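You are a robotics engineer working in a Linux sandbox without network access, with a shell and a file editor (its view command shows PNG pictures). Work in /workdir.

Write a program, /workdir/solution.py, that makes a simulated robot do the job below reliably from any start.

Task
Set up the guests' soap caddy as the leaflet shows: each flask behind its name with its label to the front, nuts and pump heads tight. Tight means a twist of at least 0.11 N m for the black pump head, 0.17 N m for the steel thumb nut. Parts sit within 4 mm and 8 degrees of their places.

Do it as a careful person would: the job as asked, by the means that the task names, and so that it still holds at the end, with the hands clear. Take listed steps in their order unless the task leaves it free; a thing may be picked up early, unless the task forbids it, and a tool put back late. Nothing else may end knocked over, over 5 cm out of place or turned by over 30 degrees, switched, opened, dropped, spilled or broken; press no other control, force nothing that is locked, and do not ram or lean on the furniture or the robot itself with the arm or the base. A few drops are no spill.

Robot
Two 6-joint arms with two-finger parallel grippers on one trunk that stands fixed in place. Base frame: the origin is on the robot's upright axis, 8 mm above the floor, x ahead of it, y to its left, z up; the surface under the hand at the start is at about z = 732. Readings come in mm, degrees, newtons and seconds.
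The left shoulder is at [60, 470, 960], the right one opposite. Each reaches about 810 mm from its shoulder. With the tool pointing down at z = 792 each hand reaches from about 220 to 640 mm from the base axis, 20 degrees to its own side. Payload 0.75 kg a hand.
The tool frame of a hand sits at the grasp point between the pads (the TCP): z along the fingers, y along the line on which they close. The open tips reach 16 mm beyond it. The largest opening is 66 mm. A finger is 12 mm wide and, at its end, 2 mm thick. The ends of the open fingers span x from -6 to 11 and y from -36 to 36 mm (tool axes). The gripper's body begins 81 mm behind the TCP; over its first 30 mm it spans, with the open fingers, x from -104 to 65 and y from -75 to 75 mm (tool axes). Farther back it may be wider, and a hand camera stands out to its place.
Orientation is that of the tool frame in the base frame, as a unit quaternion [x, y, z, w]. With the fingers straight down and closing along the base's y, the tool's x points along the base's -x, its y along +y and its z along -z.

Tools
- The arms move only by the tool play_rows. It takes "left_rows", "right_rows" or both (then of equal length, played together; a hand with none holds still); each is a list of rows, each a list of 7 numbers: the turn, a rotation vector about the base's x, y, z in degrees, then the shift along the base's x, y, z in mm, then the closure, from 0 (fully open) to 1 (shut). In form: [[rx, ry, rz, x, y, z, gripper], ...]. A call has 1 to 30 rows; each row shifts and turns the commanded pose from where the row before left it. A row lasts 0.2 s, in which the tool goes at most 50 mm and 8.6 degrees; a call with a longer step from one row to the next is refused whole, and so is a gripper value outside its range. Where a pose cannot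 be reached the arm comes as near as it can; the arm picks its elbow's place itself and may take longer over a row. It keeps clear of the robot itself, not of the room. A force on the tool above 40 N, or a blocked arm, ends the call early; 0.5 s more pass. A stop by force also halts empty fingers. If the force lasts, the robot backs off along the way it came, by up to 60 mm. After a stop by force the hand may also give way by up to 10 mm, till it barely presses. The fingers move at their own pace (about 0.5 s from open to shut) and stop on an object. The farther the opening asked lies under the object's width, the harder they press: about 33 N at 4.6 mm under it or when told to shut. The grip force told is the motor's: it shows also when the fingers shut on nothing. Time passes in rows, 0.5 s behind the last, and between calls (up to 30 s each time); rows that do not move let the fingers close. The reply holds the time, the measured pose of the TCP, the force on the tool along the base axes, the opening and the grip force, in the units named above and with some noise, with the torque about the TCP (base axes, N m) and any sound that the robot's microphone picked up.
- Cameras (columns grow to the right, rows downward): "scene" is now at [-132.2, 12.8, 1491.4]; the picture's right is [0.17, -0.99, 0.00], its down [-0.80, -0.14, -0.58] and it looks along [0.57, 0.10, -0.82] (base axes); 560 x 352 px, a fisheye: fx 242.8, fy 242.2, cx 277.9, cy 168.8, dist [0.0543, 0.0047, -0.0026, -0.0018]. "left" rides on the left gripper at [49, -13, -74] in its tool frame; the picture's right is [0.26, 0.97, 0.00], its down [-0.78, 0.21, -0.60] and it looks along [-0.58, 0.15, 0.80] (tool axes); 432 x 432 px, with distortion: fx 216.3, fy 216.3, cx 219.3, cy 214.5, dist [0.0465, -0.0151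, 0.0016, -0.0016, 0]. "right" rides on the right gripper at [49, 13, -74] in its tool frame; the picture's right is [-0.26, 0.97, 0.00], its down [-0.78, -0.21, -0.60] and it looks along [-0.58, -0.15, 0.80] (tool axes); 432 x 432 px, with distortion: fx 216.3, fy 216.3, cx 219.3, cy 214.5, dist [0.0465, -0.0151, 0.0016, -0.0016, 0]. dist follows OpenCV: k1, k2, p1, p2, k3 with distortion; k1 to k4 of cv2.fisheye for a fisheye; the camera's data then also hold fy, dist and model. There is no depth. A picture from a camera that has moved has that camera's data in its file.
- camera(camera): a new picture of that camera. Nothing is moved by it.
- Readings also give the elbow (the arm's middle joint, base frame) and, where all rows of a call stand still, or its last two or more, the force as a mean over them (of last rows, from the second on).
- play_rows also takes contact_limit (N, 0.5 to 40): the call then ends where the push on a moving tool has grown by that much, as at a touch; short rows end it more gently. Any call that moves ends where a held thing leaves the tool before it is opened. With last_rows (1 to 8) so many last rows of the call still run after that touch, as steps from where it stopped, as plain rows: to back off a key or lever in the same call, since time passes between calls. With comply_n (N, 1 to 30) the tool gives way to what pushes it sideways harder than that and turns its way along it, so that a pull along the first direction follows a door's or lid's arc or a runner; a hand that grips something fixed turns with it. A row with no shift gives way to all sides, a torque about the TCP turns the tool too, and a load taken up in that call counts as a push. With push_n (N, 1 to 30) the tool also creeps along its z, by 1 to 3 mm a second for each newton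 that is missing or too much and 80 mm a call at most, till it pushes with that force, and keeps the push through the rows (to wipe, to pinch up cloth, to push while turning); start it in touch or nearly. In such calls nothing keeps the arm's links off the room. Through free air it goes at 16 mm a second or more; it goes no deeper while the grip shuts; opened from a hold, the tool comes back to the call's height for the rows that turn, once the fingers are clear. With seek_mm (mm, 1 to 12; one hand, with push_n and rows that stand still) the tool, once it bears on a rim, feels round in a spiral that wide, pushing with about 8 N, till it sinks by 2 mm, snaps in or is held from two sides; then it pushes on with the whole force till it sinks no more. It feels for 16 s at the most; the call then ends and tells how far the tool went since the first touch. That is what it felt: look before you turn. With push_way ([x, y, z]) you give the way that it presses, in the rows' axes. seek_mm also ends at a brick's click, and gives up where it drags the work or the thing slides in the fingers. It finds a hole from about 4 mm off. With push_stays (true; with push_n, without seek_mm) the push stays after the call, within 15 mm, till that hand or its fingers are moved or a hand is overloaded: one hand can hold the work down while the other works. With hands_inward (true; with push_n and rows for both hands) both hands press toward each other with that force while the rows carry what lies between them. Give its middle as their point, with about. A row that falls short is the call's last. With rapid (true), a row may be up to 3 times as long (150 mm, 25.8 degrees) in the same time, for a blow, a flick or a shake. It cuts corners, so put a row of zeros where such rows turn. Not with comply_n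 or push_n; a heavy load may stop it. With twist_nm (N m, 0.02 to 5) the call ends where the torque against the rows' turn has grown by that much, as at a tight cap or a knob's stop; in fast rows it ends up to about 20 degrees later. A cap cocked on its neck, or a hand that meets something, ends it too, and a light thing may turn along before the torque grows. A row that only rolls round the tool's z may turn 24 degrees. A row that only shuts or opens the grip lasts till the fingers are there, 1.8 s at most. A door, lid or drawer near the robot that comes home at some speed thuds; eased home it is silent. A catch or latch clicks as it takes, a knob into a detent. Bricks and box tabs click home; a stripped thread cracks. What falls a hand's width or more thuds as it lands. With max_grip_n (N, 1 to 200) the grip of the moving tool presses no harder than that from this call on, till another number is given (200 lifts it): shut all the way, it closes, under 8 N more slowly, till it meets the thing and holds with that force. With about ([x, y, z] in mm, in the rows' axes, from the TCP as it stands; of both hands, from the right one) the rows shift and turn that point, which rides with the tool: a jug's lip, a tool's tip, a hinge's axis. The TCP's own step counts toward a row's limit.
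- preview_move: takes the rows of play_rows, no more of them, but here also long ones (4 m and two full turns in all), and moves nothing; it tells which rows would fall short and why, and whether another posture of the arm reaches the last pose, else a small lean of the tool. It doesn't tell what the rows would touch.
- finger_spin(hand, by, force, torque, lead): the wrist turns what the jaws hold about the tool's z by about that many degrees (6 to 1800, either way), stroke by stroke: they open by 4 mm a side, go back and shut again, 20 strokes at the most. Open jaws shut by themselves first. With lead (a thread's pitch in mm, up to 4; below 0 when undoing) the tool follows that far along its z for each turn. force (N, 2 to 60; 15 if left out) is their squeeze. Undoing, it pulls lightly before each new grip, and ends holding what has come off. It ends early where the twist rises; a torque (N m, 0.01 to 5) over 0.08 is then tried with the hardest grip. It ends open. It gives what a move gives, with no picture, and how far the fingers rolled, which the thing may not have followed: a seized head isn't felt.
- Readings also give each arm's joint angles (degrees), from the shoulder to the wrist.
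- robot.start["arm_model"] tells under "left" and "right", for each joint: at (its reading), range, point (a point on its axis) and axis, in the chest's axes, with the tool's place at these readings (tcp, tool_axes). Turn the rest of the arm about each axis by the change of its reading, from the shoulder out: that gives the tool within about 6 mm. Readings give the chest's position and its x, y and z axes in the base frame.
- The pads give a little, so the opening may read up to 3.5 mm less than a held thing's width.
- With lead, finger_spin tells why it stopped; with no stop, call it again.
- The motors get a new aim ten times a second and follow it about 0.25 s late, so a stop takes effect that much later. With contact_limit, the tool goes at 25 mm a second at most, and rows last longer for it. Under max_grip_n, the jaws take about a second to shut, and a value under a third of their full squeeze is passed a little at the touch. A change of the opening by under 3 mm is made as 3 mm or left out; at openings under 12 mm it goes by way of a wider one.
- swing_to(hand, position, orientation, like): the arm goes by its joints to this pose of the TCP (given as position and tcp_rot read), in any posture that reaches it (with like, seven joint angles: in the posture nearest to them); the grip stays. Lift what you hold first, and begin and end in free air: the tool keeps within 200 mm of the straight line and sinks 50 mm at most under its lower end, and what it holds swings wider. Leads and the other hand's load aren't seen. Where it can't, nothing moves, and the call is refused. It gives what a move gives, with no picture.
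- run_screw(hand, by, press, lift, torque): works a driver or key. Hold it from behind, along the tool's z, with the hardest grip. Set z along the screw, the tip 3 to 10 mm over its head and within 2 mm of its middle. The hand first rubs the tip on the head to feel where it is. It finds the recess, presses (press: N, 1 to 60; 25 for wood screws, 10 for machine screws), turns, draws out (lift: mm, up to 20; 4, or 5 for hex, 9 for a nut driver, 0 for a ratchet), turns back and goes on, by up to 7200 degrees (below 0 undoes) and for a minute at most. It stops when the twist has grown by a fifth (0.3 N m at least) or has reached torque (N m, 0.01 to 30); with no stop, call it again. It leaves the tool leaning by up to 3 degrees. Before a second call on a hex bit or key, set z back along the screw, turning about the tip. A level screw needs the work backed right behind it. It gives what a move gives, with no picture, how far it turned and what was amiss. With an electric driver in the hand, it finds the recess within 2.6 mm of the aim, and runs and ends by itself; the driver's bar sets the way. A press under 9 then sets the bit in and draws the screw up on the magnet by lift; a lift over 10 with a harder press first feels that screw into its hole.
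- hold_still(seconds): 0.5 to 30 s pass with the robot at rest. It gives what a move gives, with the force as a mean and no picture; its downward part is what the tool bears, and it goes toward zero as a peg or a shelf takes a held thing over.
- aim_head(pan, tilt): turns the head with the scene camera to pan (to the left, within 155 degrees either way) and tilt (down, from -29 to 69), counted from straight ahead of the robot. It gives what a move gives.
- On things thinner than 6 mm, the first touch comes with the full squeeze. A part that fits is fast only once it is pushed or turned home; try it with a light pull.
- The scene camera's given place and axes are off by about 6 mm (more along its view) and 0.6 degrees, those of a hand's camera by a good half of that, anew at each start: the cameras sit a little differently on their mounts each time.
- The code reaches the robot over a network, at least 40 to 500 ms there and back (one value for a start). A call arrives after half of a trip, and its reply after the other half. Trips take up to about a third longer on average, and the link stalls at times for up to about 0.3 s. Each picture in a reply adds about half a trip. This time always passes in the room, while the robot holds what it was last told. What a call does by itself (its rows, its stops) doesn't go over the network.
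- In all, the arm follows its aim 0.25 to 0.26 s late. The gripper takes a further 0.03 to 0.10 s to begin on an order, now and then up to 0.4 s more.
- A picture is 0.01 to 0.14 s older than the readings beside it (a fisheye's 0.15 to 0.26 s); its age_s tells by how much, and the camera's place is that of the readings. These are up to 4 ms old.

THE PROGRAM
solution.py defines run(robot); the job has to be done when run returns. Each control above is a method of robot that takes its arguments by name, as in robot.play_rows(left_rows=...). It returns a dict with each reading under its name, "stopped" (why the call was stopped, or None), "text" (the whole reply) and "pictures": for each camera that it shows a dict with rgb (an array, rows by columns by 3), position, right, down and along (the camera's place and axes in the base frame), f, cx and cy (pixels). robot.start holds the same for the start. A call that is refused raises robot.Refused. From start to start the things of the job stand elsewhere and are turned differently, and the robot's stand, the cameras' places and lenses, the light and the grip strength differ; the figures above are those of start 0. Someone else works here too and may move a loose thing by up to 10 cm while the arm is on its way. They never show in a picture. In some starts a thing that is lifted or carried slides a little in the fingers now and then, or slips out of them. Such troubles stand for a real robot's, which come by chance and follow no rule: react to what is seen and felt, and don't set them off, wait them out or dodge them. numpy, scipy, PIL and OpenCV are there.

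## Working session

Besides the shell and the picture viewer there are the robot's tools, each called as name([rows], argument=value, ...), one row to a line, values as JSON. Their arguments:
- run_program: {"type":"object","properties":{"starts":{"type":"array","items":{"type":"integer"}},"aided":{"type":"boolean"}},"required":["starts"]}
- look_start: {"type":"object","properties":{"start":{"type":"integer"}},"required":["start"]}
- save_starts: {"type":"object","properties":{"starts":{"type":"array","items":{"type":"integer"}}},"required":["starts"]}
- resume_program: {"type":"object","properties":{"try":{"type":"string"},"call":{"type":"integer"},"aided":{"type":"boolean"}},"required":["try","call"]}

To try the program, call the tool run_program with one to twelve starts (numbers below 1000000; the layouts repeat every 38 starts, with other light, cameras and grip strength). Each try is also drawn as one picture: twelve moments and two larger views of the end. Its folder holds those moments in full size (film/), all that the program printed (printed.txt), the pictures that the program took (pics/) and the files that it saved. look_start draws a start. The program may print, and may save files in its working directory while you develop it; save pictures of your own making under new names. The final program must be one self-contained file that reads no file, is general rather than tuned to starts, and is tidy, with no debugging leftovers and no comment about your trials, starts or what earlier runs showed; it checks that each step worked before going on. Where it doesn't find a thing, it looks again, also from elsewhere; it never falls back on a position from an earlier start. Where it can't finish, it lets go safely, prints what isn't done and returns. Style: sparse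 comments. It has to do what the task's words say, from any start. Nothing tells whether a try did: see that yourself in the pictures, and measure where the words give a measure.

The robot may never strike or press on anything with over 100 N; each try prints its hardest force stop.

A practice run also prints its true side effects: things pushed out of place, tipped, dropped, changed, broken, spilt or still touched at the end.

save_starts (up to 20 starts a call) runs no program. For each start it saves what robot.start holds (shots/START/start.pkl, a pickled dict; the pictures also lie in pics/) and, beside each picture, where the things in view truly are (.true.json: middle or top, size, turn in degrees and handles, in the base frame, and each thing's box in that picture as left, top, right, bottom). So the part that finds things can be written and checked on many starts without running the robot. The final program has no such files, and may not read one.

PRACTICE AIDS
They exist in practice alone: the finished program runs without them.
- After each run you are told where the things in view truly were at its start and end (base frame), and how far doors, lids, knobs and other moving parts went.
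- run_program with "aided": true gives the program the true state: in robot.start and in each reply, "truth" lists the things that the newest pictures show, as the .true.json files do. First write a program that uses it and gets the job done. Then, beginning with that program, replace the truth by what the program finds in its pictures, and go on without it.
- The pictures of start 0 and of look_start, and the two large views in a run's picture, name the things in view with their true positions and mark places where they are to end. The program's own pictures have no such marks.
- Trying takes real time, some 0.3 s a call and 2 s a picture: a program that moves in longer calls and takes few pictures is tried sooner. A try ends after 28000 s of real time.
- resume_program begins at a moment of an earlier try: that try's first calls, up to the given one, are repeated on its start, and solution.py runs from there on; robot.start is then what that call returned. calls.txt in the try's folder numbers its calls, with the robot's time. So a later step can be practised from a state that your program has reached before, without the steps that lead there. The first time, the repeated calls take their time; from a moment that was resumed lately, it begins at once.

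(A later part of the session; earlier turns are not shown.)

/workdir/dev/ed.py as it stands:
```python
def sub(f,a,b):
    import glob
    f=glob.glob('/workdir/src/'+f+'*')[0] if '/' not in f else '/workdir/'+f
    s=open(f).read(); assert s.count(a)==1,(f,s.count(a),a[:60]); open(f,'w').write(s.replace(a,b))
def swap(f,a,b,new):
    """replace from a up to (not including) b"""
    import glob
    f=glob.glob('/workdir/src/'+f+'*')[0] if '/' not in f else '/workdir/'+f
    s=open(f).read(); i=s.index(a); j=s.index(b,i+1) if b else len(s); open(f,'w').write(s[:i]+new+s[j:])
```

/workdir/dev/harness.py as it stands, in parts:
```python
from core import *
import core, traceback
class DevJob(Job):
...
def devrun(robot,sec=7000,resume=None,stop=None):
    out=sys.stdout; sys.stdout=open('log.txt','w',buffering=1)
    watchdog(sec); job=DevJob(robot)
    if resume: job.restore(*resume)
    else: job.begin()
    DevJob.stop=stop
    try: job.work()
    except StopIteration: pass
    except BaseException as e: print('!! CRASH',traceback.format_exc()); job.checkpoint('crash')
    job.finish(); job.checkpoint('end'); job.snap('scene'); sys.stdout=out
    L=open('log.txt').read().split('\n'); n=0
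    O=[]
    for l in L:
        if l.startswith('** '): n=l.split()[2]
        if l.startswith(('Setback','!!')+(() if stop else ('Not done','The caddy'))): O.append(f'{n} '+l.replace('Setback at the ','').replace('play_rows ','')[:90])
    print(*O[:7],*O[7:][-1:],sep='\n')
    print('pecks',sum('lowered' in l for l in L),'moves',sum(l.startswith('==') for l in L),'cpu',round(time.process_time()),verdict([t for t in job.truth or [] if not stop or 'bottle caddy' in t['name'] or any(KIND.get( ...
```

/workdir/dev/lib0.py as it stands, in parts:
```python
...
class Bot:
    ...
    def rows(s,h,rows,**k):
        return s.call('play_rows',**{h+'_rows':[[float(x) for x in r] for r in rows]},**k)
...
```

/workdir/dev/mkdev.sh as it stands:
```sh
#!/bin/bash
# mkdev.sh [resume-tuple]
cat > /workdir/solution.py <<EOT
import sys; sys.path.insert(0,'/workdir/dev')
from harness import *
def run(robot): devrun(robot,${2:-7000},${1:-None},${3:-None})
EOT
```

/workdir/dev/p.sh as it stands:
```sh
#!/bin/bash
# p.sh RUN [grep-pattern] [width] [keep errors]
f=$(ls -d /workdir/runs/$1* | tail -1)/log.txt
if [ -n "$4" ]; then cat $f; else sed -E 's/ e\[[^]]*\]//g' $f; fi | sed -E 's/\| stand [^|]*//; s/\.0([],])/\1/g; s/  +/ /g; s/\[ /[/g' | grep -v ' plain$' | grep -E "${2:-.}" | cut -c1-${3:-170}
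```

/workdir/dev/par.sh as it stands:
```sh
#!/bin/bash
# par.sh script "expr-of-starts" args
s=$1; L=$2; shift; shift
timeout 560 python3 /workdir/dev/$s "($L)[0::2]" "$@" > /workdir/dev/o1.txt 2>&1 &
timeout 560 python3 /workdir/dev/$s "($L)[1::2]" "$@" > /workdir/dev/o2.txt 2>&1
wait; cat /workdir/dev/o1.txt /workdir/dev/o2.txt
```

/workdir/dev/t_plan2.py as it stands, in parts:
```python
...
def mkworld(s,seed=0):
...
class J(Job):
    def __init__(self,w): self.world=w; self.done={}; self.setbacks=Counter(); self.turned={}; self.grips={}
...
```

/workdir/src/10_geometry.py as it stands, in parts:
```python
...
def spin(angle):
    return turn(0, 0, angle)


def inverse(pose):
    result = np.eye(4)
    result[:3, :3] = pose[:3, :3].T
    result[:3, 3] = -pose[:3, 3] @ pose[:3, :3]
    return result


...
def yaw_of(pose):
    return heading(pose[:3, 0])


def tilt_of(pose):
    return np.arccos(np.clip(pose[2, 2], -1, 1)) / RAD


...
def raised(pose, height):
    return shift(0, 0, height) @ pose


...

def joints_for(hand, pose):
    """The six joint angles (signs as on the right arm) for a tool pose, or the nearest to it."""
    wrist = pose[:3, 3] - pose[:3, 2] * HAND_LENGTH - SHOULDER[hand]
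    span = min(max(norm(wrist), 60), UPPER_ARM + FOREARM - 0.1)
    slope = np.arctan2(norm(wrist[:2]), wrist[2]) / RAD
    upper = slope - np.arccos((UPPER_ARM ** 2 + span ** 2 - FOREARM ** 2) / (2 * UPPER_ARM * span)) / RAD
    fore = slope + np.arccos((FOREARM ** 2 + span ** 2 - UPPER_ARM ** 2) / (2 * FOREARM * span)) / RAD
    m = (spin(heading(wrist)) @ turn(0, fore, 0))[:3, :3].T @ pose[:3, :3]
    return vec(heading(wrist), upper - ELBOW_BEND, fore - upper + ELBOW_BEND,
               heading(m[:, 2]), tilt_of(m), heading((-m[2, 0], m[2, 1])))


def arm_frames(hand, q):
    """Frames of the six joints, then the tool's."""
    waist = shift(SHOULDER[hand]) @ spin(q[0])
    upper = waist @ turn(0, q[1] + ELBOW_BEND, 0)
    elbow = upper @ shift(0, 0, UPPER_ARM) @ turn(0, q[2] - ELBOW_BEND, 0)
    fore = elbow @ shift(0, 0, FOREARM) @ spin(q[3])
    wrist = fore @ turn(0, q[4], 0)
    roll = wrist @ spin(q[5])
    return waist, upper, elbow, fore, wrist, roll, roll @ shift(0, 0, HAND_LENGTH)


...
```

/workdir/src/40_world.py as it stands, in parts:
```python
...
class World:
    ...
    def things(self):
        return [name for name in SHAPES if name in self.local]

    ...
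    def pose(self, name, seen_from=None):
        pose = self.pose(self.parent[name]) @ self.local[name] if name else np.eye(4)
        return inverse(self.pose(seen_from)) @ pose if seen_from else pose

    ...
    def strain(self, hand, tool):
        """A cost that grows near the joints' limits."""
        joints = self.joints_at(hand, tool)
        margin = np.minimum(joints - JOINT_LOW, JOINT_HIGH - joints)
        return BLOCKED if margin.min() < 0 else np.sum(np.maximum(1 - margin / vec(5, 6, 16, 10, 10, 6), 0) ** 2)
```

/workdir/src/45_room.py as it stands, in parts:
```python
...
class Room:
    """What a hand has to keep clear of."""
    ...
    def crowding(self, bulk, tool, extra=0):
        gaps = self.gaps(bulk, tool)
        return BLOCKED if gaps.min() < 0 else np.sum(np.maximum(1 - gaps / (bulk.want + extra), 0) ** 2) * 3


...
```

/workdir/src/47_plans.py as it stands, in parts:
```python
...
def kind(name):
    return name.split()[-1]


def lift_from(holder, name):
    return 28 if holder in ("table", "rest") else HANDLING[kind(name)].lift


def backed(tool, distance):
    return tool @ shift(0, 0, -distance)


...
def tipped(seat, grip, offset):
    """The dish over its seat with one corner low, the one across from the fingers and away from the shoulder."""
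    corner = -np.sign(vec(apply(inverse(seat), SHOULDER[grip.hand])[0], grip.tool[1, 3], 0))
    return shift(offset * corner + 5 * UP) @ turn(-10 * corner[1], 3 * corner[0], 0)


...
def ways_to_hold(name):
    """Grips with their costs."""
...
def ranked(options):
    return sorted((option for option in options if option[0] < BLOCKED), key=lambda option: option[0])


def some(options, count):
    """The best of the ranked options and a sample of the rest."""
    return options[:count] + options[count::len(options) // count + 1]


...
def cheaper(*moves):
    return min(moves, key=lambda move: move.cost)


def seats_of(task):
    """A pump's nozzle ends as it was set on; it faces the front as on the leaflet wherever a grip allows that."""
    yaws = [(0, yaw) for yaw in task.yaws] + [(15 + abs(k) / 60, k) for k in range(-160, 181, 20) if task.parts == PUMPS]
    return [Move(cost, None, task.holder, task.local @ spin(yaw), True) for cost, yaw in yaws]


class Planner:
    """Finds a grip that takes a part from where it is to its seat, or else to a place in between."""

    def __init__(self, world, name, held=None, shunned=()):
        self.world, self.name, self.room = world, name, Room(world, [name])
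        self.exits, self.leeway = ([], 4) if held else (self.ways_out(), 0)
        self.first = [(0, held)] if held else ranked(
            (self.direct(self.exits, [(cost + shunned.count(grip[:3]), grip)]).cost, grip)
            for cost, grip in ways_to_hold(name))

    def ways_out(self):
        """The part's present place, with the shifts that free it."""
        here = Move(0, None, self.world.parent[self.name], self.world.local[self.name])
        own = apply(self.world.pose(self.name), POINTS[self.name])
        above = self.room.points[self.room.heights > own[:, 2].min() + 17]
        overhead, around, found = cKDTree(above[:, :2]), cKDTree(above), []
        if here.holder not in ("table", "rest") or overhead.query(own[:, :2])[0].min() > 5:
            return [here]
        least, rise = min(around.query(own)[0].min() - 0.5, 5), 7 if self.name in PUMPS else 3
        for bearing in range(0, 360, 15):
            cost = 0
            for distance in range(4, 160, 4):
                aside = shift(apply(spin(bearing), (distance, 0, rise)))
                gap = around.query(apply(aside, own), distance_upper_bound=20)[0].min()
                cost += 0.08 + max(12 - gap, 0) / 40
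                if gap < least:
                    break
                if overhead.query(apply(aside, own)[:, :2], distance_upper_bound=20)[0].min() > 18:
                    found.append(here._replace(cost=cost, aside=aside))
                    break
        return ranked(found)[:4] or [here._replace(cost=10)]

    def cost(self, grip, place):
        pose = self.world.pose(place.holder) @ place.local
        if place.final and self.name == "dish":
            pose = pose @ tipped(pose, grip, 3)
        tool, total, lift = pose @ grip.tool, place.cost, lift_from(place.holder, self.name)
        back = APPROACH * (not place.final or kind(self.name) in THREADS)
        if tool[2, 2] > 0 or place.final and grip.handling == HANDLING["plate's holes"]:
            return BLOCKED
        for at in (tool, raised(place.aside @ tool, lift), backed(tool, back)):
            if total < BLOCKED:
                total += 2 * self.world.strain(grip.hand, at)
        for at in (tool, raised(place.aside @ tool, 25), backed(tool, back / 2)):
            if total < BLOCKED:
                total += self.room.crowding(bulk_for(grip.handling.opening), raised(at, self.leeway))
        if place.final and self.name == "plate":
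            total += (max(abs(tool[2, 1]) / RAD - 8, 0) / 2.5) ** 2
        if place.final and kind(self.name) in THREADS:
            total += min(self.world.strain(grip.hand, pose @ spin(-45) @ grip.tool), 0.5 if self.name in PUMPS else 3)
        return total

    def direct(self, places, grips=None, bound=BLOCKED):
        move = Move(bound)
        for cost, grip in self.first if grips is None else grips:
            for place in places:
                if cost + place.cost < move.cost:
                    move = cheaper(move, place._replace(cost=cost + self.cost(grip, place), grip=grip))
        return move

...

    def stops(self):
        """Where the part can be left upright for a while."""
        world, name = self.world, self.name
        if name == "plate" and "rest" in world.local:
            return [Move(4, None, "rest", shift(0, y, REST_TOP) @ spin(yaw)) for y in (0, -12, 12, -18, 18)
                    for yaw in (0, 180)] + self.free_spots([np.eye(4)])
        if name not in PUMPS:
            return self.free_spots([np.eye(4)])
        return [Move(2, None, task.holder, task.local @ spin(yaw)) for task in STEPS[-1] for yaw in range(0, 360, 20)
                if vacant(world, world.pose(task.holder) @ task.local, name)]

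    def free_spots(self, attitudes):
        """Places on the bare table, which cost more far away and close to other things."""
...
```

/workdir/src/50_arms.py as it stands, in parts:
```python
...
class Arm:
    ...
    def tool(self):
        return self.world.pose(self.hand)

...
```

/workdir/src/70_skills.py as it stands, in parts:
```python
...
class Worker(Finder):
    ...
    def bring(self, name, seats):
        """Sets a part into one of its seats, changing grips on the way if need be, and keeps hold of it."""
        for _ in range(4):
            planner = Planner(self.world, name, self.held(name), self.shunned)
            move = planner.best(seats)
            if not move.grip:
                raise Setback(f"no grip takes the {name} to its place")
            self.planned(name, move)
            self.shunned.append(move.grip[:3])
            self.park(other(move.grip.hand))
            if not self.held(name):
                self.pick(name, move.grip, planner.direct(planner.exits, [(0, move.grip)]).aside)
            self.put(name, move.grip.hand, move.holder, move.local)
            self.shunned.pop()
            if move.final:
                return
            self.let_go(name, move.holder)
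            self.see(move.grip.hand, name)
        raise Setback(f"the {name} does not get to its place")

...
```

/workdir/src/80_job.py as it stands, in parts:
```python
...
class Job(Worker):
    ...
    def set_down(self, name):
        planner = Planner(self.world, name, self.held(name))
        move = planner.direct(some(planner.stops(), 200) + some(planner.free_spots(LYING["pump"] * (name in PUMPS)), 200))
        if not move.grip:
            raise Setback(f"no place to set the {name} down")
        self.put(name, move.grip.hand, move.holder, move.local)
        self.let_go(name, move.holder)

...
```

```bash
cd /workdir/dev; ./par.sh t_plan2.py "list(range(500,520))" | cut -c1-260; cat > q2.py <<'E'
from t_plan2 import *
from off import why
for s,name in ((24,'dish'),(37,'dish')):
    w=mkworld(s); print(s,{k[:6]:(*w.pose(k)[:2,3].round().astype(int).tolist(),round(yaw_of(w.pose(k)))) for k in w.things() if k in('caddy','dish','plate',*FLASKS)},w.pose('table')[2,3])
    pl=Planner(w,name); print([(round(e.cost,1),e.aside[:3,3]) for e in pl.exits]); print([(round(c,1),g.hand,g.lean,g.tool[:2,3]) for c,g in pl.first[:5]])
    print([(round(c,1),g.hand,g.lean,g.tool[:2,3]) for c,g in ranked((pl.direct(seats_of(STEPS[0][0]),[o]).cost,o[1]) for o in ways_to_hold(name))[:5]])
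for s in (7,28,21,22,20):
    w=mkworld(s); print(s,{k[:8]:(*w.pose(k)[:2,3].round().astype(int).tolist(),round(yaw_of(w.pose(k)))) for k in w.things() if k in('caddy',*PUMPS)},w.pose('table')[2,3])
E
python3 q2.py
```

```text
500 6 [324.  18.] Pteal r-80w21t/8,Sl30:90 5s
514 20 [312.  97.] Ppink r-80w32o/14,l30w32p/1,Sl10:120 5s
516 22 [346.  45.] Pteal r-50w21o/9,l30w32t/1,Sl0:225 5s
501 7 [324. 141.] Pteal r80w21o/13,l-38w32t/2,Sl0:240 | Ppink r80w21o/9,l38w32p/1,Sl10:75 | Poran r90w32o/7,Sl38:22 8s
24 {'caddy': (432, -138, -124), 'dish': (411, 243, -94), 'plate': (290, -15, -89), 'teal f': (564, 108, -76), 'pink f': (470, 379, -112), 'orange': (475, 125, -140)} 745.0
[(0, array([0., 0., 0.]))]
[(np.float64(0.0), 'left', 0, array([  3.5, -17.3])), (np.float64(0.0), 'left', 0, array([ -3.5, -17.3])), (np.float64(0.1), 'left', 10, array([  2.1, -17.3])), (np.float64(0.1), 'left', -10, array([  4.8, -17.3])), (np.float64(0.1), 'left', 10, array([ -2.1, -17.3]))]
[(np.float64(0.0), 'right', 0, array([ -3.5, -17.3])), (np.float64(0.0), 'right', 0, array([ 3.5, 17.3])), (np.float64(0.0), 'right', 0, array([  3.5, -17.3])), (np.float64(0.0), 'right', 0, array([-3.5, 17.3])), (np.float64(0.1), 'right', -10, array([  4.8, -17.3]))]
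37 {'caddy': (475, -91, -116), 'dish': (378, 264, -157), 'plate': (288, -57, -94), 'teal f': (587, 213, -109), 'pink f': (546, 352, -66), 'orange': (632, 78, 91)} 742.0
[(0, array([0., 0., 0.]))]
[(np.float64(0.0), 'left', 0, array([  3.5, -17.3])), (np.float64(0.0), 'left', 0, array([ -3.5, -17.3])), (np.float64(0.0), 'left', 0, array([ 3.5, 17.3])), (np.float64(0.0), 'left', 0, array([-3.5, 17.3])), (np.float64(0.1), 'left', 10, array([  2.1, -17.3]))]
[(np.float64(0.0), 'right', 0, array([  3.5, -17.3])), (np.float64(0.0), 'right', 0, array([-3.5, 17.3])), (np.float64(0.1), 'right', -10, array([  4.8, -17.3])), (np.float64(0.1), 'right', 10, array([ -2.1, -17.3])), (np.float64(0.1), 'right', 10, array([ 2.1, 17.3]))]
7 {'caddy': (519, 148, -72), 'first pu': (622, -87, -64), 'second p': (649, -142, -64), 'third pu': (676, -198, -64)} 733.0
28 {'caddy': (461, 61, -106), 'first pu': (521, -170, -79), 'second p': (534, -231, -79), 'third pu': (546, -291, -79)} 735.0
21 {'caddy': (504, 8, -113), 'first pu': (641, -208, -108), 'second p': (621, -267, -108), 'third pu': (601, -326, -108)} 735.0
22 {'caddy': (474, 100, -92), 'first pu': (504, -151, -95), 'second p': (498, -212, -95), 'third pu': (492, -274, -95)} 736.0
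20 {'caddy': (481, 133, -93), 'first pu': (560, -62, -93), 'second p': (558, -124, -93), 'third pu': (555, -186, -93)} 739.0
```

```bash
cd /workdir/dev; cat > e1.py <<'E'
from ed import *
swap('10','def joints_for','def arm_frames','''def joints_for(hand, pose):
    """The six joint angles (signs as on the right arm) for one or many tool poses, or the nearest to them."""
    wrist = pose[..., :3, 3] - pose[..., :3, 2] * HAND_LENGTH - SHOULDER[hand]
    (x, y, z), rows = wrist.T, pose[..., :3, :3].T.swapaxes(0, 1)
    span = np.clip(norm(wrist, axis=-1), 60, UPPER_ARM + FOREARM - 0.1)
    waist, slope = np.arctan2(y, x), np.arctan2(np.hypot(x, y), z)
    upper = slope - np.arccos((UPPER_ARM ** 2 + span ** 2 - FOREARM ** 2) / (2 * UPPER_ARM * span))
    fore = slope + np.arccos((FOREARM ** 2 + span ** 2 - UPPER_ARM ** 2) / (2 * FOREARM * span))
    outward, across = np.cos(waist) * rows[0] + np.sin(waist) * rows[1], np.cos(waist) * rows[1] - np.sin(waist) * rows[0]
    under, along = np.cos(fore) * outward - np.sin(fore) * rows[2], np.sin(fore) * outward + np.cos(fore) * rows[2]
    return np.array([waist, upper - ELBOW_BEND * RAD, fore - upper + ELBOW_BEND * RAD, np.arctan2(across[2], under[2]),
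                     np.arccos(np.clip(along[2], -1, 1)), np.arctan2(along[1], -along[0])]).T / RAD


''')
sub('40','''        return BLOCKED if margin.min() < 0 else np.sum(np.maximum(1 - margin / vec(5, 6, 16, 10, 10, 6), 0) ** 2)''',
'''        return np.sum(np.maximum(1 - margin / vec(5, 6, 16, 10, 10, 6), 0) ** 2 + BLOCKED * (margin < 0), axis=-1)''')
swap('47','    def __init__(self, world, name, held','    def ways_out','''    def __init__(self, world, name, held=None, shunned=()):
        self.world, self.name, self.room = world, name, Room(world, [name])
        self.exits, self.leeway = ([], 4) if held else (self.ways_out(), 0)
        options = [(cost + shunned.count(grip[:3]), grip) for cost, grip in ways_to_hold(name)]
        self.first = [(0, held)] if held else self.usable(self.exits, options)

''')
swap('47','    def cost(self, grip, place)','    def stops','''    def reaching(self, place, options):
        """Adds to each grip's cost that of reaching a place with it. Also gives tool poses that have to be clear."""
        pose, final = self.world.pose(place.holder) @ place.local, kind(self.name) * place.final
        costs, grips = zip(*options)
        tools = pose @ np.array([tipped(pose, grip, 3) @ grip.tool if final == "dish" else grip.tool for grip in grips])
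        back, left = APPROACH * (not final or final in THREADS), np.array([grip.hand == "left" for grip in grips])

        def strain(poses):
            result = np.zeros(len(poses))
            result[left], result[~left] = self.world.strain("left", poses[left]), self.world.strain("right", poses[~left])
            return result

        lifted = raised(place.aside @ tools, lift_from(place.holder, self.name))
        costs = 2 * sum(map(strain, (tools, lifted, backed(tools, back)))) + costs + place.cost + BLOCKED * (tools[:, 2, 2] > 0)
        if final == "plate":
            costs += (np.maximum(np.abs(tools[:, 2, 1]) / RAD - 8, 0) / 2.5) ** 2
            costs += [BLOCKED * (grip.handling != HANDLING["plate"]) for grip in grips]
        if final in THREADS:
            costs += np.minimum(strain(pose @ spin(-45) @ inverse(pose) @ tools), 0.5 if final == "pump" else 3)
        return costs, np.stack([tools, raised(place.aside @ tools, 25), backed(tools, back / 2)], axis=1)

    def crowded(self, cost, grip, tools):
        for tool in tools:
            if cost < BLOCKED:
                cost += self.room.crowding(bulk_for(grip.handling.opening), raised(tool, self.leeway))
        return cost

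    def usable(self, places, options):
        """The grips that work at one of the places, the cheapest first."""
        costs, tools = map(np.array, zip(*[self.reaching(place, options) for place in places]))
        return ranked((min(self.crowded(costs[i, k], grip, tools[i, k]) for i in np.argsort(costs[:, k])[:3]), grip)
                      for k, (_, grip) in enumerate(options))

    def direct(self, places, options, bound=BLOCKED):
        """The cheapest move to one of the places with one of the grips."""
        move = Move(bound)
        for place in places if options else ():
            costs, tools = self.reaching(place, options)
            for k in some(sorted(np.nonzero(costs < move.cost)[0], key=costs.item), 25):
                if costs[k] < move.cost:
                    grip = options[k][1]
                    move = cheaper(move, place._replace(cost=self.crowded(costs[k], grip, tools[k]), grip=grip))
        return move

    def by_way_of(self, stops, last, move):
        """A move to a stop from which one of the last grips goes on, if both are cheaper than the given move."""
        legs = [(self.reaching(stop, self.first)[0].min(), self.reaching(stop._replace(cost=0), last)[0].min(), stop)
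                for stop in some(stops, 400)]
        for least, rest, stop in some(ranked((there + onward, onward, stop) for there, onward, stop in legs), 60):
            there = self.direct([stop] * int(least < move.cost), self.first, move.cost - rest - 0.3)
            if there.grip:
                onward = self.direct([stop._replace(cost=0)], last, move.cost - there.cost)
                move = there._replace(cost=there.cost + onward.cost) if onward.grip else move
        return move

    def best(self, seats):
        lying = tilt_of(self.world.pose(self.name)) > 45
        if lying:
            seats = seats + [stop._replace(cost=stop.cost + 2) for stop in some(self.stops(), 40)]
        move = self.direct(seats, self.first)
        if not self.first or move.cost < min(self.first[0][0], 6 * lying) + 3 + 3 * lying:
            return move
        last = self.usable(seats, [option for option in ways_to_hold(self.name) if option[0] < 5])
        if last and not lying:
            move = self.by_way_of(self.stops(), last, move)
        if last and kind(self.name) in LYING and (lying or move.cost > 15):
            move = self.by_way_of(self.free_spots(LYING[kind(self.name)]), last, move)
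        return move

''')
sub('70','planner.direct(planner.exits, [(0, move.grip)]).aside','planner.direct(planner.exits, [(0, move.grip)]).aside')
sub('80','''        move = planner.direct(some(planner.stops(), 200) + some(planner.free_spots(LYING["pump"] * (name in PUMPS)), 200))''','''        places = some(planner.stops(), 200) + some(planner.free_spots(LYING["pump"] * (name in PUMPS)), 200)
        move = planner.direct(places, planner.first)''')
E
python3 e1.py; ./par.sh t_plan2.py "list(range(40))+[51,54,58,63,66,81,97,115,500,501,514,516]" | cut -c1-260
```

```text
1 1 [ 221. -102.] lock  r10w37t/13,r0w42c/4 10s
5 5 [229. -47.] lock  r10w37r/9,r-10w42c/3 7s
7 7 [324. 141.] Pteal r80w32o/8,l38w32t/1,Sl0:240 | Ppink r80w21o/9,l38w32p/1,Sl10:75 | Poran r90w21o/7,Sl38:22 4s
13 13 [217.  39.] lock  l10w37t/12,l-10w42c/4 6s
23 23 [232. 103.] lock  l-10w42c/8 5s
115 1 [ 221. -102.] lock  r-20w42c/11 7s
501 7 [324. 141.] Pteal r80w32o/8,l38w32t/2,Sl0:240 | Ppink r80w21o/9,l38w32p/1,Sl10:75 | Poran r90w32o/7,Sl38:22 5s
```

```bash
cd /workdir; sed -i "s/if l.startswith(('Setback','!!')+(() if stop else ('Not done','The caddy'))): O.append(f'{n} '+l.replace('Setback at the ','').replace('play_rows ','')\[:90\])/if l.startswith(('Setback','!!')+(() if stop else ('Not done','The caddy'))):\n            t=f'{n} '+l.replace('Setback at the ','').replace('play_rows ','').replace('pump head on the ','P ')[:90]\n            if not O or re.sub(r'\\\\d','',t)[:50]!=re.sub(r'\\\\d','',O[-1])[:50]: O.append(t)/; s/^import core, traceback/import core, traceback, re/" dev/harness.py; tail -8 dev/harness.py | cut -c1-200; dev/mkdev.sh; python3 -c "import solution"
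```

```text
    O=[]
    for l in L:
        if l.startswith('** '): n=l.split()[2]
        if l.startswith(('Setback','!!')+(() if stop else ('Not done','The caddy'))):
            t=f'{n} '+l.replace('Setback at the ','').replace('play_rows ','').replace('pump head on the ','P ')[:90]
            if not O or re.sub(r'\d','',t)[:50]!=re.sub(r'\d','',O[-1])[:50]: O.append(t)
    print(*O[:7],*O[7:][-1:],sep='\n')
    print('pecks',sum('lowered' in l for l in L),'moves',sum(l.startswith('==') for l in L),'cpu',round(time.process_time()),verdict([t for t in job.truth or [] if not stop or 'bottle caddy' in t['nam
```

run_program(starts=[386,395,397,412,415,417,413,387], aided=true)

```text
start 386: the program ran to its end; ended at 2393 s after 1178 calls; force stops 0; side effects: none; picture: runs/057_start386/film.png
truly, at the start (base frame, mm): black bottle caddy middle [459.0, -42.0, 822.0], turned -86.0 degrees; steel drip dish middle [274.0, 228.0, 756.0], turned 81.0 degrees; teal shampoo flask middle [571.0, 275.0, 820.0], turned -102.0 degrees; pink conditioner flask middle [429.0, 322.0, 820.0], turned 54.0 degrees; orange shower gel flask middle [538.0, 150.0, 820.0], turned -75.0 degrees; silver lock plate middle [269.0, -27.0, 766.0], turned -117.0 degrees; steel thumb nut middle [278.0, -186.0, 756.0], turned -107.0 degrees; steel thumb nut middle [345.0, -320.0, 756.0], turned -129.0 degrees; black pump head middle [443.0, -293.0, 838.0], turned -71.0 degrees; black pump head middle [463.0, -352.0, 838.0], turned -71.0 degrees; black pump head middle [482.0, -438.0, 769.0], turned -100.0 degrees; grey drying stand middle [470.0, -350.0, 806.0], turned -71.0 degrees; grey plate rest middle [269.0, -27.0, 756.0], turned -117.0 degrees
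truly, at the end (base frame, mm): black bottle caddy middle [462.0, -54.0, 822.0], turned -88.0 degrees; steel drip dish middle [432.0, -56.0, 766.0], turned -88.0 degrees; teal shampoo flask middle [485.0, 9.0, 830.0], turned -88.0 degrees; pink conditioner flask middle [487.0, -53.0, 830.0], turned -89.0 degrees; orange shower gel flask middle [489.0, -115.0, 830.0], turned -89.0 degrees; silver lock plate middle [486.0, -53.0, 883.0], turned 92.0 degrees; black pump head middle [478.0, 9.0, 862.0], turned -85.0 degrees; black pump head middle [480.0, -53.0, 862.0], turned -84.0 degrees; black pump head middle [496.0, -114.0, 862.0], turned 103.0 degrees; grey drying stand middle [460.0, -229.0, 806.0], turned -7.0 degrees
929 !! [1062] None ['right hand out of reach, approached as far as the arm can: row 22 (row 22
1171 The caddy is set up.
pecks 17 moves 10 cpu 139 di te pi or lo nu nu pu pu pu[-0.8 13.6  0. ]/-169

start 395: the program ran to its end; ended at 2526 s after 1361 calls; force stops 0; side effects: none; picture: runs/057_start395/film.png
truly, at the start (base frame, mm): black bottle caddy middle [496.0, 20.0, 821.0], turned -70.0 degrees; steel drip dish middle [466.0, 383.0, 755.0], turned 168.0 degrees; teal shampoo flask middle [615.0, 292.0, 819.0], turned -101.0 degrees; pink conditioner flask middle [537.0, 494.0, 819.0], turned -164.0 degrees; orange shower gel flask middle [427.0, 250.0, 819.0], turned -64.0 degrees; silver lock plate middle [342.0, -21.0, 765.0], turned -81.0 degrees; steel thumb nut middle [462.0, -168.0, 756.0], turned 24.0 degrees; steel thumb nut middle [482.0, -215.0, 756.0], turned -12.0 degrees; black pump head middle [568.0, -254.0, 837.0], turned -47.0 degrees; black pump head middle [610.0, -299.0, 837.0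], turned -47.0 degrees; black pump head middle [643.0, -356.0, 772.0], turned -172.0 degrees; grey plate rest middle [342.0, -21.0, 755.0], turned -81.0 degrees; grey drying stand middle [615.0, -294.0, 805.0], turned -47.0 degrees
truly, at the end (base frame, mm): black bottle caddy middle [488.0, 15.0, 821.0], turned -75.0 degrees; steel drip dish middle [459.0, 9.0, 765.0], turned 105.0 degrees; teal shampoo flask middle [496.0, 81.0, 829.0], turned -77.0 degrees; pink conditioner flask middle [512.0, 22.0, 829.0], turned -77.0 degrees; orange shower gel flask middle [528.0, -38.0, 829.0], turned -76.0 degrees; silver lock plate middle [511.0, 22.0, 882.0], turned -75.0 degrees; black pump head middle [489.0, 79.0, 861.0], turned -72.0 degrees; black pump head middle [505.0, 20.0, 861.0], turned -75.0 degrees; black pump head middle [521.0, -40.0, 861.0], turned -76.0 degrees
264 left thumb nut: the first nut does not sit right
533 right thumb nut: the hand does not get to the second nut
1353 The caddy is set up.
pecks 11 moves 11 cpu 157 di te pi or lo nu pu pu pu

start 397: the program ran to its end; ended at 2156 s after 1046 calls; force stops 0; side effects: none; picture: runs/057_start397/film.png
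truly, at the start (base frame, mm): black bottle caddy middle [370.0, -61.0, 823.0], turned -84.0 degrees; steel drip dish middle [293.0, 333.0, 757.0], turned 66.0 degrees; teal shampoo flask middle [396.0, 265.0, 821.0], turned -105.0 degrees; pink conditioner flask middle [454.0, 357.0, 821.0], turned 134.0 degrees; orange shower gel flask middle [476.0, 154.0, 821.0], turned -72.0 degrees; silver lock plate middle [224.0, -126.0, 767.0], turned -92.0 degrees; steel thumb nut middle [407.0, -250.0, 758.0], turned 24.0 degrees; black pump head middle [503.0, -247.0, 839.0], turned -94.0 degrees; black pump head middle [498.0, -309.0, 839.0], turned -94.0 degrees; black pump head middle [465.0, -376.0, 776.0], turned 114.0 degrees; grey drying stand middle [505.0, -309.0, 807.0], turned -94.0 degrees; grey plate rest middle [224.0, -126.0, 757.0], turned -92.0 degrees; soap caddy leaflet middle [639.0, 240.0, 883.0], turned -98.0 degrees
truly, at the end (base frame, mm): black bottle caddy middle [371.0, -60.0, 823.0], turned -83.0 degrees; steel drip dish middle [341.0, -64.0, 767.0], turned 97.0 degrees; teal shampoo flask middle [389.0, 4.0, 831.0], turned -86.0 degrees; pink conditioner flask middle [396.0, -58.0, 831.0], turned -84.0 degrees; orange shower gel flask middle [403.0, -119.0, 831.0], turned -86.0 degrees; silver lock plate middle [396.0, -56.0, 884.0], turned 96.0 degrees; steel thumb nut middle [383.0, 54.0, 895.0], turned 29.0 degrees; steel thumb nut middle [409.0, -169.0, 895.0], turned -179.0 degrees; black pump head middle [382.0, 3.0, 863.0], turned -83.0 degrees; black pump head middle [389.0, -59.0, 863.0], turned -77.0 degrees; black pump head middle [396.0, -120.0, 863.0], turned -85.0 degrees; grey drying stand middle [504.0, -311.0, 807.0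], turned -94.0 degrees; grey plate rest middle [224.0, -125.0, 757.0], turned -92.0 degrees
112 !! [126] stopped in row 14 (left hand): the held thing left the tool; the commanded pose i
112 pink flask: stopped in row 14 (left hand): the held thing left the tool; the commanded pos
810 P orange flask: the pump or its place is not to be seen
1037 The caddy is set up.
pecks 15 moves 14 cpu 186 di te pi or lo nu nu pu pu[ 1.2 -0.3  0. ]/6 pu

start 412: the program ran to its end; ended at 2107 s after 1075 calls; force stops 0; side effects: none; picture: runs/057_start412/film.png
truly, at the start (base frame, mm): black bottle caddy middle [416.0, 41.0, 803.0], turned -99.0 degrees; steel drip dish middle [259.0, 345.0, 737.0], turned -127.0 degrees; teal shampoo flask middle [318.0, 212.0, 801.0], turned 147.0 degrees; pink conditioner flask middle [470.0, 405.0, 801.0], turned -17.0 degrees; orange shower gel flask middle [534.0, 231.0, 801.0], turned -46.0 degrees; silver lock plate middle [244.0, 31.0, 747.0], turned -69.0 degrees; steel thumb nut middle [377.0, -166.0, 738.0], turned 29.0 degrees; steel thumb nut middle [262.0, -237.0, 738.0], turned -79.0 degrees; black pump head middle [536.0, -168.0, 819.0], turned -86.0 degrees; black pump head middle [540.0, -230.0, 819.0], turned -86.0 degrees; black pump head middle [529.0, -316.0, 743.0], turned -88.0 degrees; grey plate rest middle [244.0, 31.0, 737.0], turned -69.0 degrees; grey drying stand middle [547.0, -230.0, 787.0], turned -86.0 degrees
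truly, at the end (base frame, mm): black bottle caddy middle [419.0, 39.0, 803.0], turned -100.0 degrees; steel drip dish middle [390.0, 44.0, 747.0], turned 80.0 degrees; teal shampoo flask middle [455.0, 96.0, 811.0], turned -102.0 degrees; pink conditioner flask middle [444.0, 35.0, 811.0], turned -102.0 degrees; orange shower gel flask middle [433.0, -26.0, 811.0], turned -102.0 degrees; silver lock plate middle [445.0, 35.0, 864.0], turned -100.0 degrees; black pump head middle [448.0, 97.0, 843.0], turned -101.0 degrees; black pump head middle [437.0, 36.0, 843.0], turned -96.0 degrees; black pump head middle [426.0, -25.0, 843.0], turned -100.0 degrees
1067 The caddy is set up.
pecks 16 moves 12 cpu 140 di te pi or lo nu nu pu pu pu

start 415: the program ran to its end; ended at 2489 s after 1165 calls; force stops 0; side effects: none; picture: runs/057_start415/film.png
truly, at the start (base frame, mm): black bottle caddy middle [496.0, 18.0, 818.0], turned -107.0 degrees; steel drip dish middle [377.0, 308.0, 752.0], turned -160.0 degrees; teal shampoo flask middle [644.0, 301.0, 816.0], turned -104.0 degrees; pink conditioner flask middle [463.0, 415.0, 816.0], turned 131.0 degrees; orange shower gel flask middle [598.0, 213.0, 816.0], turned -76.0 degrees; silver lock plate middle [362.0, 15.0, 762.0], turned -93.0 degrees; steel thumb nut middle [305.0, -190.0, 752.0], turned -8.0 degrees; steel thumb nut middle [277.0, -227.0, 752.0], turned -93.0 degrees; black pump head middle [387.0, -236.0, 834.0], turned -123.0 degrees; black pump head middle [331.0, -277.0, 771.0], turned 73.0 degrees; black pump head middle [320.0, -340.0, 834.0], turned -123.0 degrees; grey drying stand middle [360.0, -292.0, 802.0], turned -123.0 degrees; grey plate rest middle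 [362.0, 15.0, 752.0], turned -93.0 degrees
truly, at the end (base frame, mm): black bottle caddy middle [496.0, 17.0, 818.0], turned -109.0 degrees; steel drip dish middle [467.0, 26.0, 762.0], turned 71.0 degrees; teal shampoo flask middle [539.0, 68.0, 826.0], turned -110.0 degrees; pink conditioner flask middle [519.0, 9.0, 826.0], turned -111.0 degrees; orange shower gel flask middle [499.0, -50.0, 826.0], turned -110.0 degrees; silver lock plate middle [519.0, 11.0, 879.0], turned -109.0 degrees; black pump head middle [532.0, 70.0, 858.0], turned -106.0 degrees; black pump head middle [492.0, -47.0, 858.0], turned -110.0 degrees; black pump head middle [513.0, 12.0, 858.0], turned -107.0 degrees; grey drying stand middle [360.0, -292.0, 802.0], turned -123.0 degrees
1157 The caddy is set up.
pecks 12 moves 12 cpu 139 di te pi or lo nu nu pu pu pu

start 417: the program ran to its end; ended at 2514 s after 1242 calls; force stops 0; side effects: none; picture: runs/057_start417/film.png
truly, at the start (base frame, mm): black bottle caddy middle [475.0, -91.0, 804.0], turned -116.0 degrees; steel drip dish middle [378.0, 264.0, 738.0], turned -157.0 degrees; teal shampoo flask middle [587.0, 213.0, 802.0], turned -109.0 degrees; pink conditioner flask middle [546.0, 352.0, 802.0], turned -66.0 degrees; orange shower gel flask middle [632.0, 78.0, 802.0], turned 91.0 degrees; silver lock plate middle [288.0, -57.0, 748.0], turned -94.0 degrees; steel thumb nut middle [334.0, -254.0, 739.0], turned -86.0 degrees; steel thumb nut middle [362.0, -327.0, 739.0], turned -111.0 degrees; black pump head middle [514.0, -296.0, 820.0], turned -95.0 degrees; black pump head middle [479.0, -371.0, 754.0], turned -178.0 degrees; black pump head middle [504.0, -420.0, 820.0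], turned -95.0 degrees; grey drying stand middle [516.0, -359.0, 788.0], turned -95.0 degrees; grey plate rest middle [288.0, -57.0, 738.0], turned -94.0 degrees
truly, at the end (base frame, mm): black bottle caddy middle [473.0, -88.0, 804.0], turned -114.0 degrees; steel drip dish middle [447.0, -74.0, 748.0], turned -114.0 degrees; teal shampoo flask middle [522.0, -42.0, 812.0], turned -116.0 degrees; pink conditioner flask middle [496.0, -98.0, 812.0], turned -117.0 degrees; orange shower gel flask middle [470.0, -154.0, 812.0], turned -115.0 degrees; silver lock plate middle [495.0, -97.0, 865.0], turned 66.0 degrees; black pump head middle [516.0, -39.0, 844.0], turned -115.0 degrees; black pump head middle [464.0, -152.0, 844.0], turned -114.0 degrees; black pump head middle [490.0, -96.0, 844.0], turned -112.0 degrees; grey drying stand middle [516.0, -359.0, 788.0], turned -94.0 degrees
377 left thumb nut: the plate is not where it was
1233 The caddy is set up.
pecks 15 moves 12 cpu 141 di te pi or lo nu nu pu pu pu

start 413: the program ran to its end; ended at 572 s after 350 calls; force stops 0; side effects: none; picture: runs/057_start413/film.png
truly, at the start (base frame, mm): black bottle caddy middle [342.0, -9.0, 811.0], turned -91.0 degrees; steel drip dish middle [469.0, 21.0, 745.0], turned -114.0 degrees; teal shampoo flask middle [306.0, 337.0, 809.0], turned 30.0 degrees; pink conditioner flask middle [369.0, 459.0, 809.0], turned -35.0 degrees; orange shower gel flask middle [378.0, 179.0, 809.0], turned -104.0 degrees; silver lock plate middle [197.0, -15.0, 755.0], turned -75.0 degrees; steel thumb nut middle [385.0, -185.0, 746.0], turned 129.0 degrees; steel thumb nut middle [305.0, -299.0, 746.0], turned -11.0 degrees; black pump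 head middle [373.0, -273.0, 827.0], turned -82.0 degrees; black pump head middle [382.0, -335.0, 827.0], turned -82.0 degrees; black pump head middle [391.0, -396.0, 827.0], turned -82.0 degrees; grey drying stand middle [389.0, -334.0, 795.0], turned -82.0 degrees; grey plate rest middle [197.0, -15.0, 745.0], turned -75.0 degrees
truly, at the end (base frame, mm): black bottle caddy middle [342.0, -9.0, 811.0], turned -91.0 degrees; steel drip dish middle [313.0, -10.0, 755.0], turned -91.0 degrees; teal shampoo flask middle [369.0, 53.0, 819.0], turned -91.0 degrees; pink conditioner flask middle [367.0, -9.0, 819.0], turned -91.0 degrees; orange shower gel flask middle [367.0, -72.0, 819.0], turned -91.0 degrees; silver lock plate middle [197.0, -15.0, 755.0], turned -75.0 degrees; steel thumb nut middle [385.0, -185.0, 746.0], turned 129.0 degrees; steel thumb nut middle [305.0, -299.0, 746.0], turned -11.0 degrees; black pump head middle [373.0, -273.0, 827.0], turned -82.0 degrees; black pump head middle [382.0, -335.0, 827.0], turned -82.0 degrees; black pump head middle [391.0, -396.0, 827.0], turned -82.0 degrees; grey drying stand middle [389.0, -334.0, 795.0], turned -82.0 degrees; soap caddy leaflet middle [581.0, 362.0, 870.0], turned -97.0 degrees
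218 lock plate: no grip takes the plate to its place
345 Not done: lock plate, left thumb nut, right thumb nut, P teal flask, P pink flask, P orang
pecks 4 moves 4 cpu 89 di te pi or lo[   8.5 -170.1 -117. ]/16 nu[  63.2   20.8 -137. ]/0 nu[ 178.6  -57.2 -137. ]/0 pu[201.4  17.4 -24. ]/9 pu[263.3  27.4 -24. ]/9 pu[324.1  37.5 -24. ]/9

start 387: the program ran to its end; ended at 2276 s after 1276 calls; force stops 0; side effects: none; picture: runs/057_start387/film.png
truly, at the start (base frame, mm): black bottle caddy middle [519.0, 148.0, 804.0], turned -72.0 degrees; steel drip dish middle [386.0, 371.0, 738.0], turned 92.0 degrees; teal shampoo flask middle [562.0, 363.0, 802.0], turned -80.0 degrees; pink conditioner flask middle [343.0, 516.0, 802.0], turned -168.0 degrees; orange shower gel flask middle [473.0, 332.0, 802.0], turned 71.0 degrees; silver lock plate middle [324.0, 141.0, 748.0], turned -77.0 degrees; steel thumb nut middle [430.0, -8.0, 739.0], turned 2.0 degrees; steel thumb nut middle [477.0, -212.0, 739.0], turned -64.0 degrees; black pump head middle [616.0, -90.0, 820.0], turned -64.0 degrees; black pump head middle [643.0, -145.0, 820.0], turned -64.0 degrees; black pump head middle [670.0, -201.0, 820.0], turned -64.0 degrees; grey plate rest middle [324.0, 141.0, 738.0], turned -77.0 degrees
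truly, at the end (base frame, mm): black bottle caddy middle [518.0, 143.0, 804.0], turned -77.0 degrees; steel drip dish middle [489.0, 135.0, 748.0], turned 103.0 degrees; teal shampoo flask middle [529.0, 209.0, 812.0], turned -77.0 degrees; pink conditioner flask middle [542.0, 148.0, 812.0], turned -79.0 degrees; orange shower gel flask middle [557.0, 88.0, 812.0], turned -79.0 degrees; silver lock plate middle [542.0, 150.0, 865.0], turned 103.0 degrees; steel thumb nut middle [568.0, 39.0, 876.0], turned -57.0 degrees; black pump head middle [522.0, 208.0, 844.0], turned -78.0 degrees; black pump head middle [535.0, 147.0, 844.0], turned -79.0 degrees; black pump head middle [550.0, 86.0, 844.0], turned -74.0 degrees; grey plate rest middle [325.0, 141.0, 738.0], turned -77.0 degrees
1027 P orange flask: the left hand cannot reach so far
1270 The caddy is set up.
pecks 15 moves 13 cpu 117 di te pi or lo nu pu pu pu
```

```bash
cd /workdir/dev; ./p.sh 057_start386 . 170 e | awk '/CHECKPOINT 929/,0' | grep -v '^ step' | sed -E 's/\| (teal|pink|orange)[^|]*//g' | head -48; grep -E '^#' ../runs/057_start386/log.txt | awk -F'[][]' '$2>925 && $2<1000' | grep -o '^#[0-9]* \[[0-9]*\]\|stand [0-9./]*' | tr '\n' ' '
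```

```text
** CHECKPOINT 929 t 1877.9 cpu 115 done pump head on the pink flask
#181 [933] right stand 0.44/740/2.5 e[179.7 -0.2 1.4 -0.5]
#182 [937] right stand 0.46/498/2.7 e[179.7 -0.2 1.3 -0.5]
#183 [940] right whole 0.62/68/0.5 
#184 [943] right stand 0.81/264/2.0 e[179.7 -0.1 1.3 -0.5]
 choose third pump stand [-0.22, -0.22, -0.23, -0.22, -0.23, -0.22] False
 choose third pump stand [-0.29, -0.28, -0.28, -0.28, -0.28, -0.27] False
 choose third pump stand [-0.05, -0.05, -0.04, -0.04, -0.04, -0.01] False
 choose third pump table [0.1, -0.16, -0.13, -0.2, -0.12, 0.16, -0.15, -0.14, -0.14, -0.22, 0.16] True [454.6 -438.7 765.4] e[72.5 -34.3 0.5 -28.6]
 choose third pump table [0.16, 0.11, 0.13, 0.1, 0.09, 0.11, 0.13, 0.15, 0.16, 0.14] True [454.5 -439. 765.6] e[71.9 -34.4 0.2 -28.4]
== [943] third pump right lean 52 w31.5 to orange flask cost 3.8 [0. 0. 134.] 3 True
#185 [947] right stand 0.78/513/3.9 | third 0.52/286/1.4 e[71.7 -34.4 1.6 -28.5]
#186 [950] right stand 0.79/524/1.1 | third 0.53/300/0.7 e[71.7 -34.8 1.5 -28.3]
#187 [952] right stand 0.77/504/1.7 | third 0.41/366/1.3 e[72. -35.3 1.4 -28. ]
#188 [958] right stand 0.41/318/4.1 | third 0.56/483/1.3 e[73.3 -35.1 -0. -25.6]
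#189 [961] right whole 0.70/515/1.2 | plate 0.80/147/1.1 | second 0.56/24/0.5 | third 0.65/525/2.0 e[0.3 3.8 -6.3 -2.8]
#190 [965] right whole 0.67/740/1.7 | plate 0.70/202/0.7 | caddy 0.66/150/1.3 e[-0.6 0.7 0.5 -0.7] | third
#191 [967] right whole 0.44/885/1.7 | plate 0.33/237/1.8 | first 0.58/60/1.5 | second 0.66/18/0.7 | caddy 0.60/105/1.5 e[-0.6 0
#192 [971] right whole 0.45/880/1.5 | plate 0.43/234/2.2 | first 0.43/135/1.6 | second 0.60/16/0.3 | caddy 0.53/105/1.1 e[-0.7 
 [987] lowered third pump [-1.8 -1. 0.1 -1. 0.1 3.6] [-7.7, -2.9, 8.6] 31.1
#193 [989] right whole 0.41/785/1.2 | plate 0.39/209/0.7 | first 0.43/448/1.6 | second 0.54/21/0.9 | third 0.61/246/3.7 e[-1.8 -
 [989] down third pump [1. -1.5 0.4 -1.2 -0.7 3.9] [10.4, 7, 9.1] 31.1
 [990] stroke third pump r52 w31.1 100/100 sum 100 Tz 0.08 g33 y[94] F [-5. -6. 8.] pad [1. 4.3 11.3]
#194 [996] right whole 0.50/2289/1.7 | plate 0.60/525/1.1 | third 0.64/170/2.1 e[-1.8 0.9 0.9 -2.1]
 [1001] stroke third pump r10 w30.7 158/158 sum 257 Tz 0.03 g33 y[-108] F [-2. -2. 0.] pad [0.5 -1.6 14.4]
#195 [1007] right whole 0.51/2154/1.6 | plate 0.57/476/0.5 | third 0.55/171/2.0 e[-3.4 0.8 1.6 -2.5]
 [1016] stroke third pump r10 w31.1 165/165 sum 422 Tz 0.05 g33 y[56] F [-10. -10. 1.] pad [1.8 1.6 15.6]
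#196 [1022] right whole 0.46/2190/1.1 | plate 0.61/529/0.7 | third 0.58/182/2.8 e[-1.8 0.7 1.2 -2.7]
 [1028] stroke third pump r10 w30.3 165/165 sum 587 Tz 0.02 g33 y[-138] F [-8. -6. 0.] pad [1.1 0.1 12. ]
#197 [1033] right whole 0.47/2148/1.4 | plate 0.54/462/0.8 | third 0.55/202/3.0 e[0.4 1. 1.1 -2. ]
 [1042] stroke third pump r10 w31.1 132/133 sum 720 Tz 0.05 g33 y[-9] F [-8. -9. 2.] pad [0.9 0.9 16.4]
#198 [1048] right whole 0.59/1932/1.0 | plate 0.65/461/1.6 | third 0.70/231/4.1 e[-0.2 0.7 0.6 -1.7]
 [1058] stroke third pump r0 w31.1 FIRM 14/14 sum 733 Tz 0.08 g34 y[6] F [9. 14. 0.] pad [1.9 0.1 17.5]
!! [1062] play_rows None ['right hand out of reach, approached as far as the arm can: row 22 (row 22: the arm is stretched; short by 4.0 mm and 6.0 degrees)']
!! [1063] play_rows None ['right hand out of reach, approached as far as the arm can: row 2 (row 2: the arm is stretched; short by 2.0 mm and 3.0 degrees)']
#199 [1064] right whole 0.62/2095/2.2 | plate 0.79/513/1.1 | third 0.79/155/2.6 e[-0.3 4.7 4.4 -2.3]
 [1068] stroke third pump r0 w31.1 FIRM 14/14 sum 747 Tz 0.06 g33 y[16] F [10. 8. 2.] pad [2.3 0.8 14.6]
#200 [1072] right whole 0.58/1621/2.3 | plate 0.77/389/2.1 | third 0.75/196/4.1 e[-0.3 3. 1. -1.7]
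 [1080] stroke third pump r0 w31.1 FIRM 14/14 sum 761 Tz 0.03 g33 y[28] F [8. 6. 0.] pad [1. 1.1 14.7]
#201 [1085] right whole 0.65/1970/1.8 | plate 0.73/380/1.6 | third 0.65/221/3.2 e[0.4 1.8 1.6 -1.9]
 [1092] stroke third pump r0 w31.1 FIRM 14/14 sum 775 Tz 0.06 g33 y[42] F [-8. -7. 1.] pad [-0.9 -0.2 12.5]
#202 [1096] right whole 0.66/1679/1.4 | plate 0.71/337/1.1 | third 0.75/228/2.5 e[-0.6 1.6 0.2 -2.1]
 [1103] stroke third pump r0 w31.1 60/60 sum 720 Tz 0.09 g33 y[102] F [1. 0. 4.] pad [0.7 -0.3 14.5]
#203 [1108] right whole 0.65/2107/1.0 | plate 0.77/422/1.3 | third 0.74/201/2.3 e[-0.4 1.3 0.3 -1.1]
 [1112] stroke third pump r0 w31.1 FIRM 14/14 sum 734 Tz 0.03 g33 y[114] F [-4. -2. 2.] pad [-0.2 -0.3 16. ]
#204 [1116] right whole 0.61/1952/1.5 | plate 0.77/294/1.7 | third 0.76/218/2.7 e[-0.7 1.7 0.8 -1. ]
 [1121] stroke third pump r0 w31.1 FIRM 14/14 sum 748 Tz 0.06 g33 y[128] F [-2. -3. 3.] pad [-0.6 -0.2 14.6]
#205 [1125] right whole 0.57/2005/1.2 | plate 0.79/297/2.3 | third 0.76/216/3.5 e[-0.5 1.3 1.2 -0.8]
#179 [928] #180 [929] #181 [933] stand 0.44/740/2.5 #182 [937] stand 0.46/498/2.7 #183 [940] stand 0.74/447/2.2 #184 [943] stand 0.81/264/2.0 #185 [947] stand 0.78/513/3.9 #186 [950] stand 0.79/524/1.1 #187 [952] stand 0.77/504/1.7 #188 [958] stand 0.41/318/4.1 #189 [961] #190 [965] #191 [967] #192 [971] #193 [989] #194 [996] 
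```

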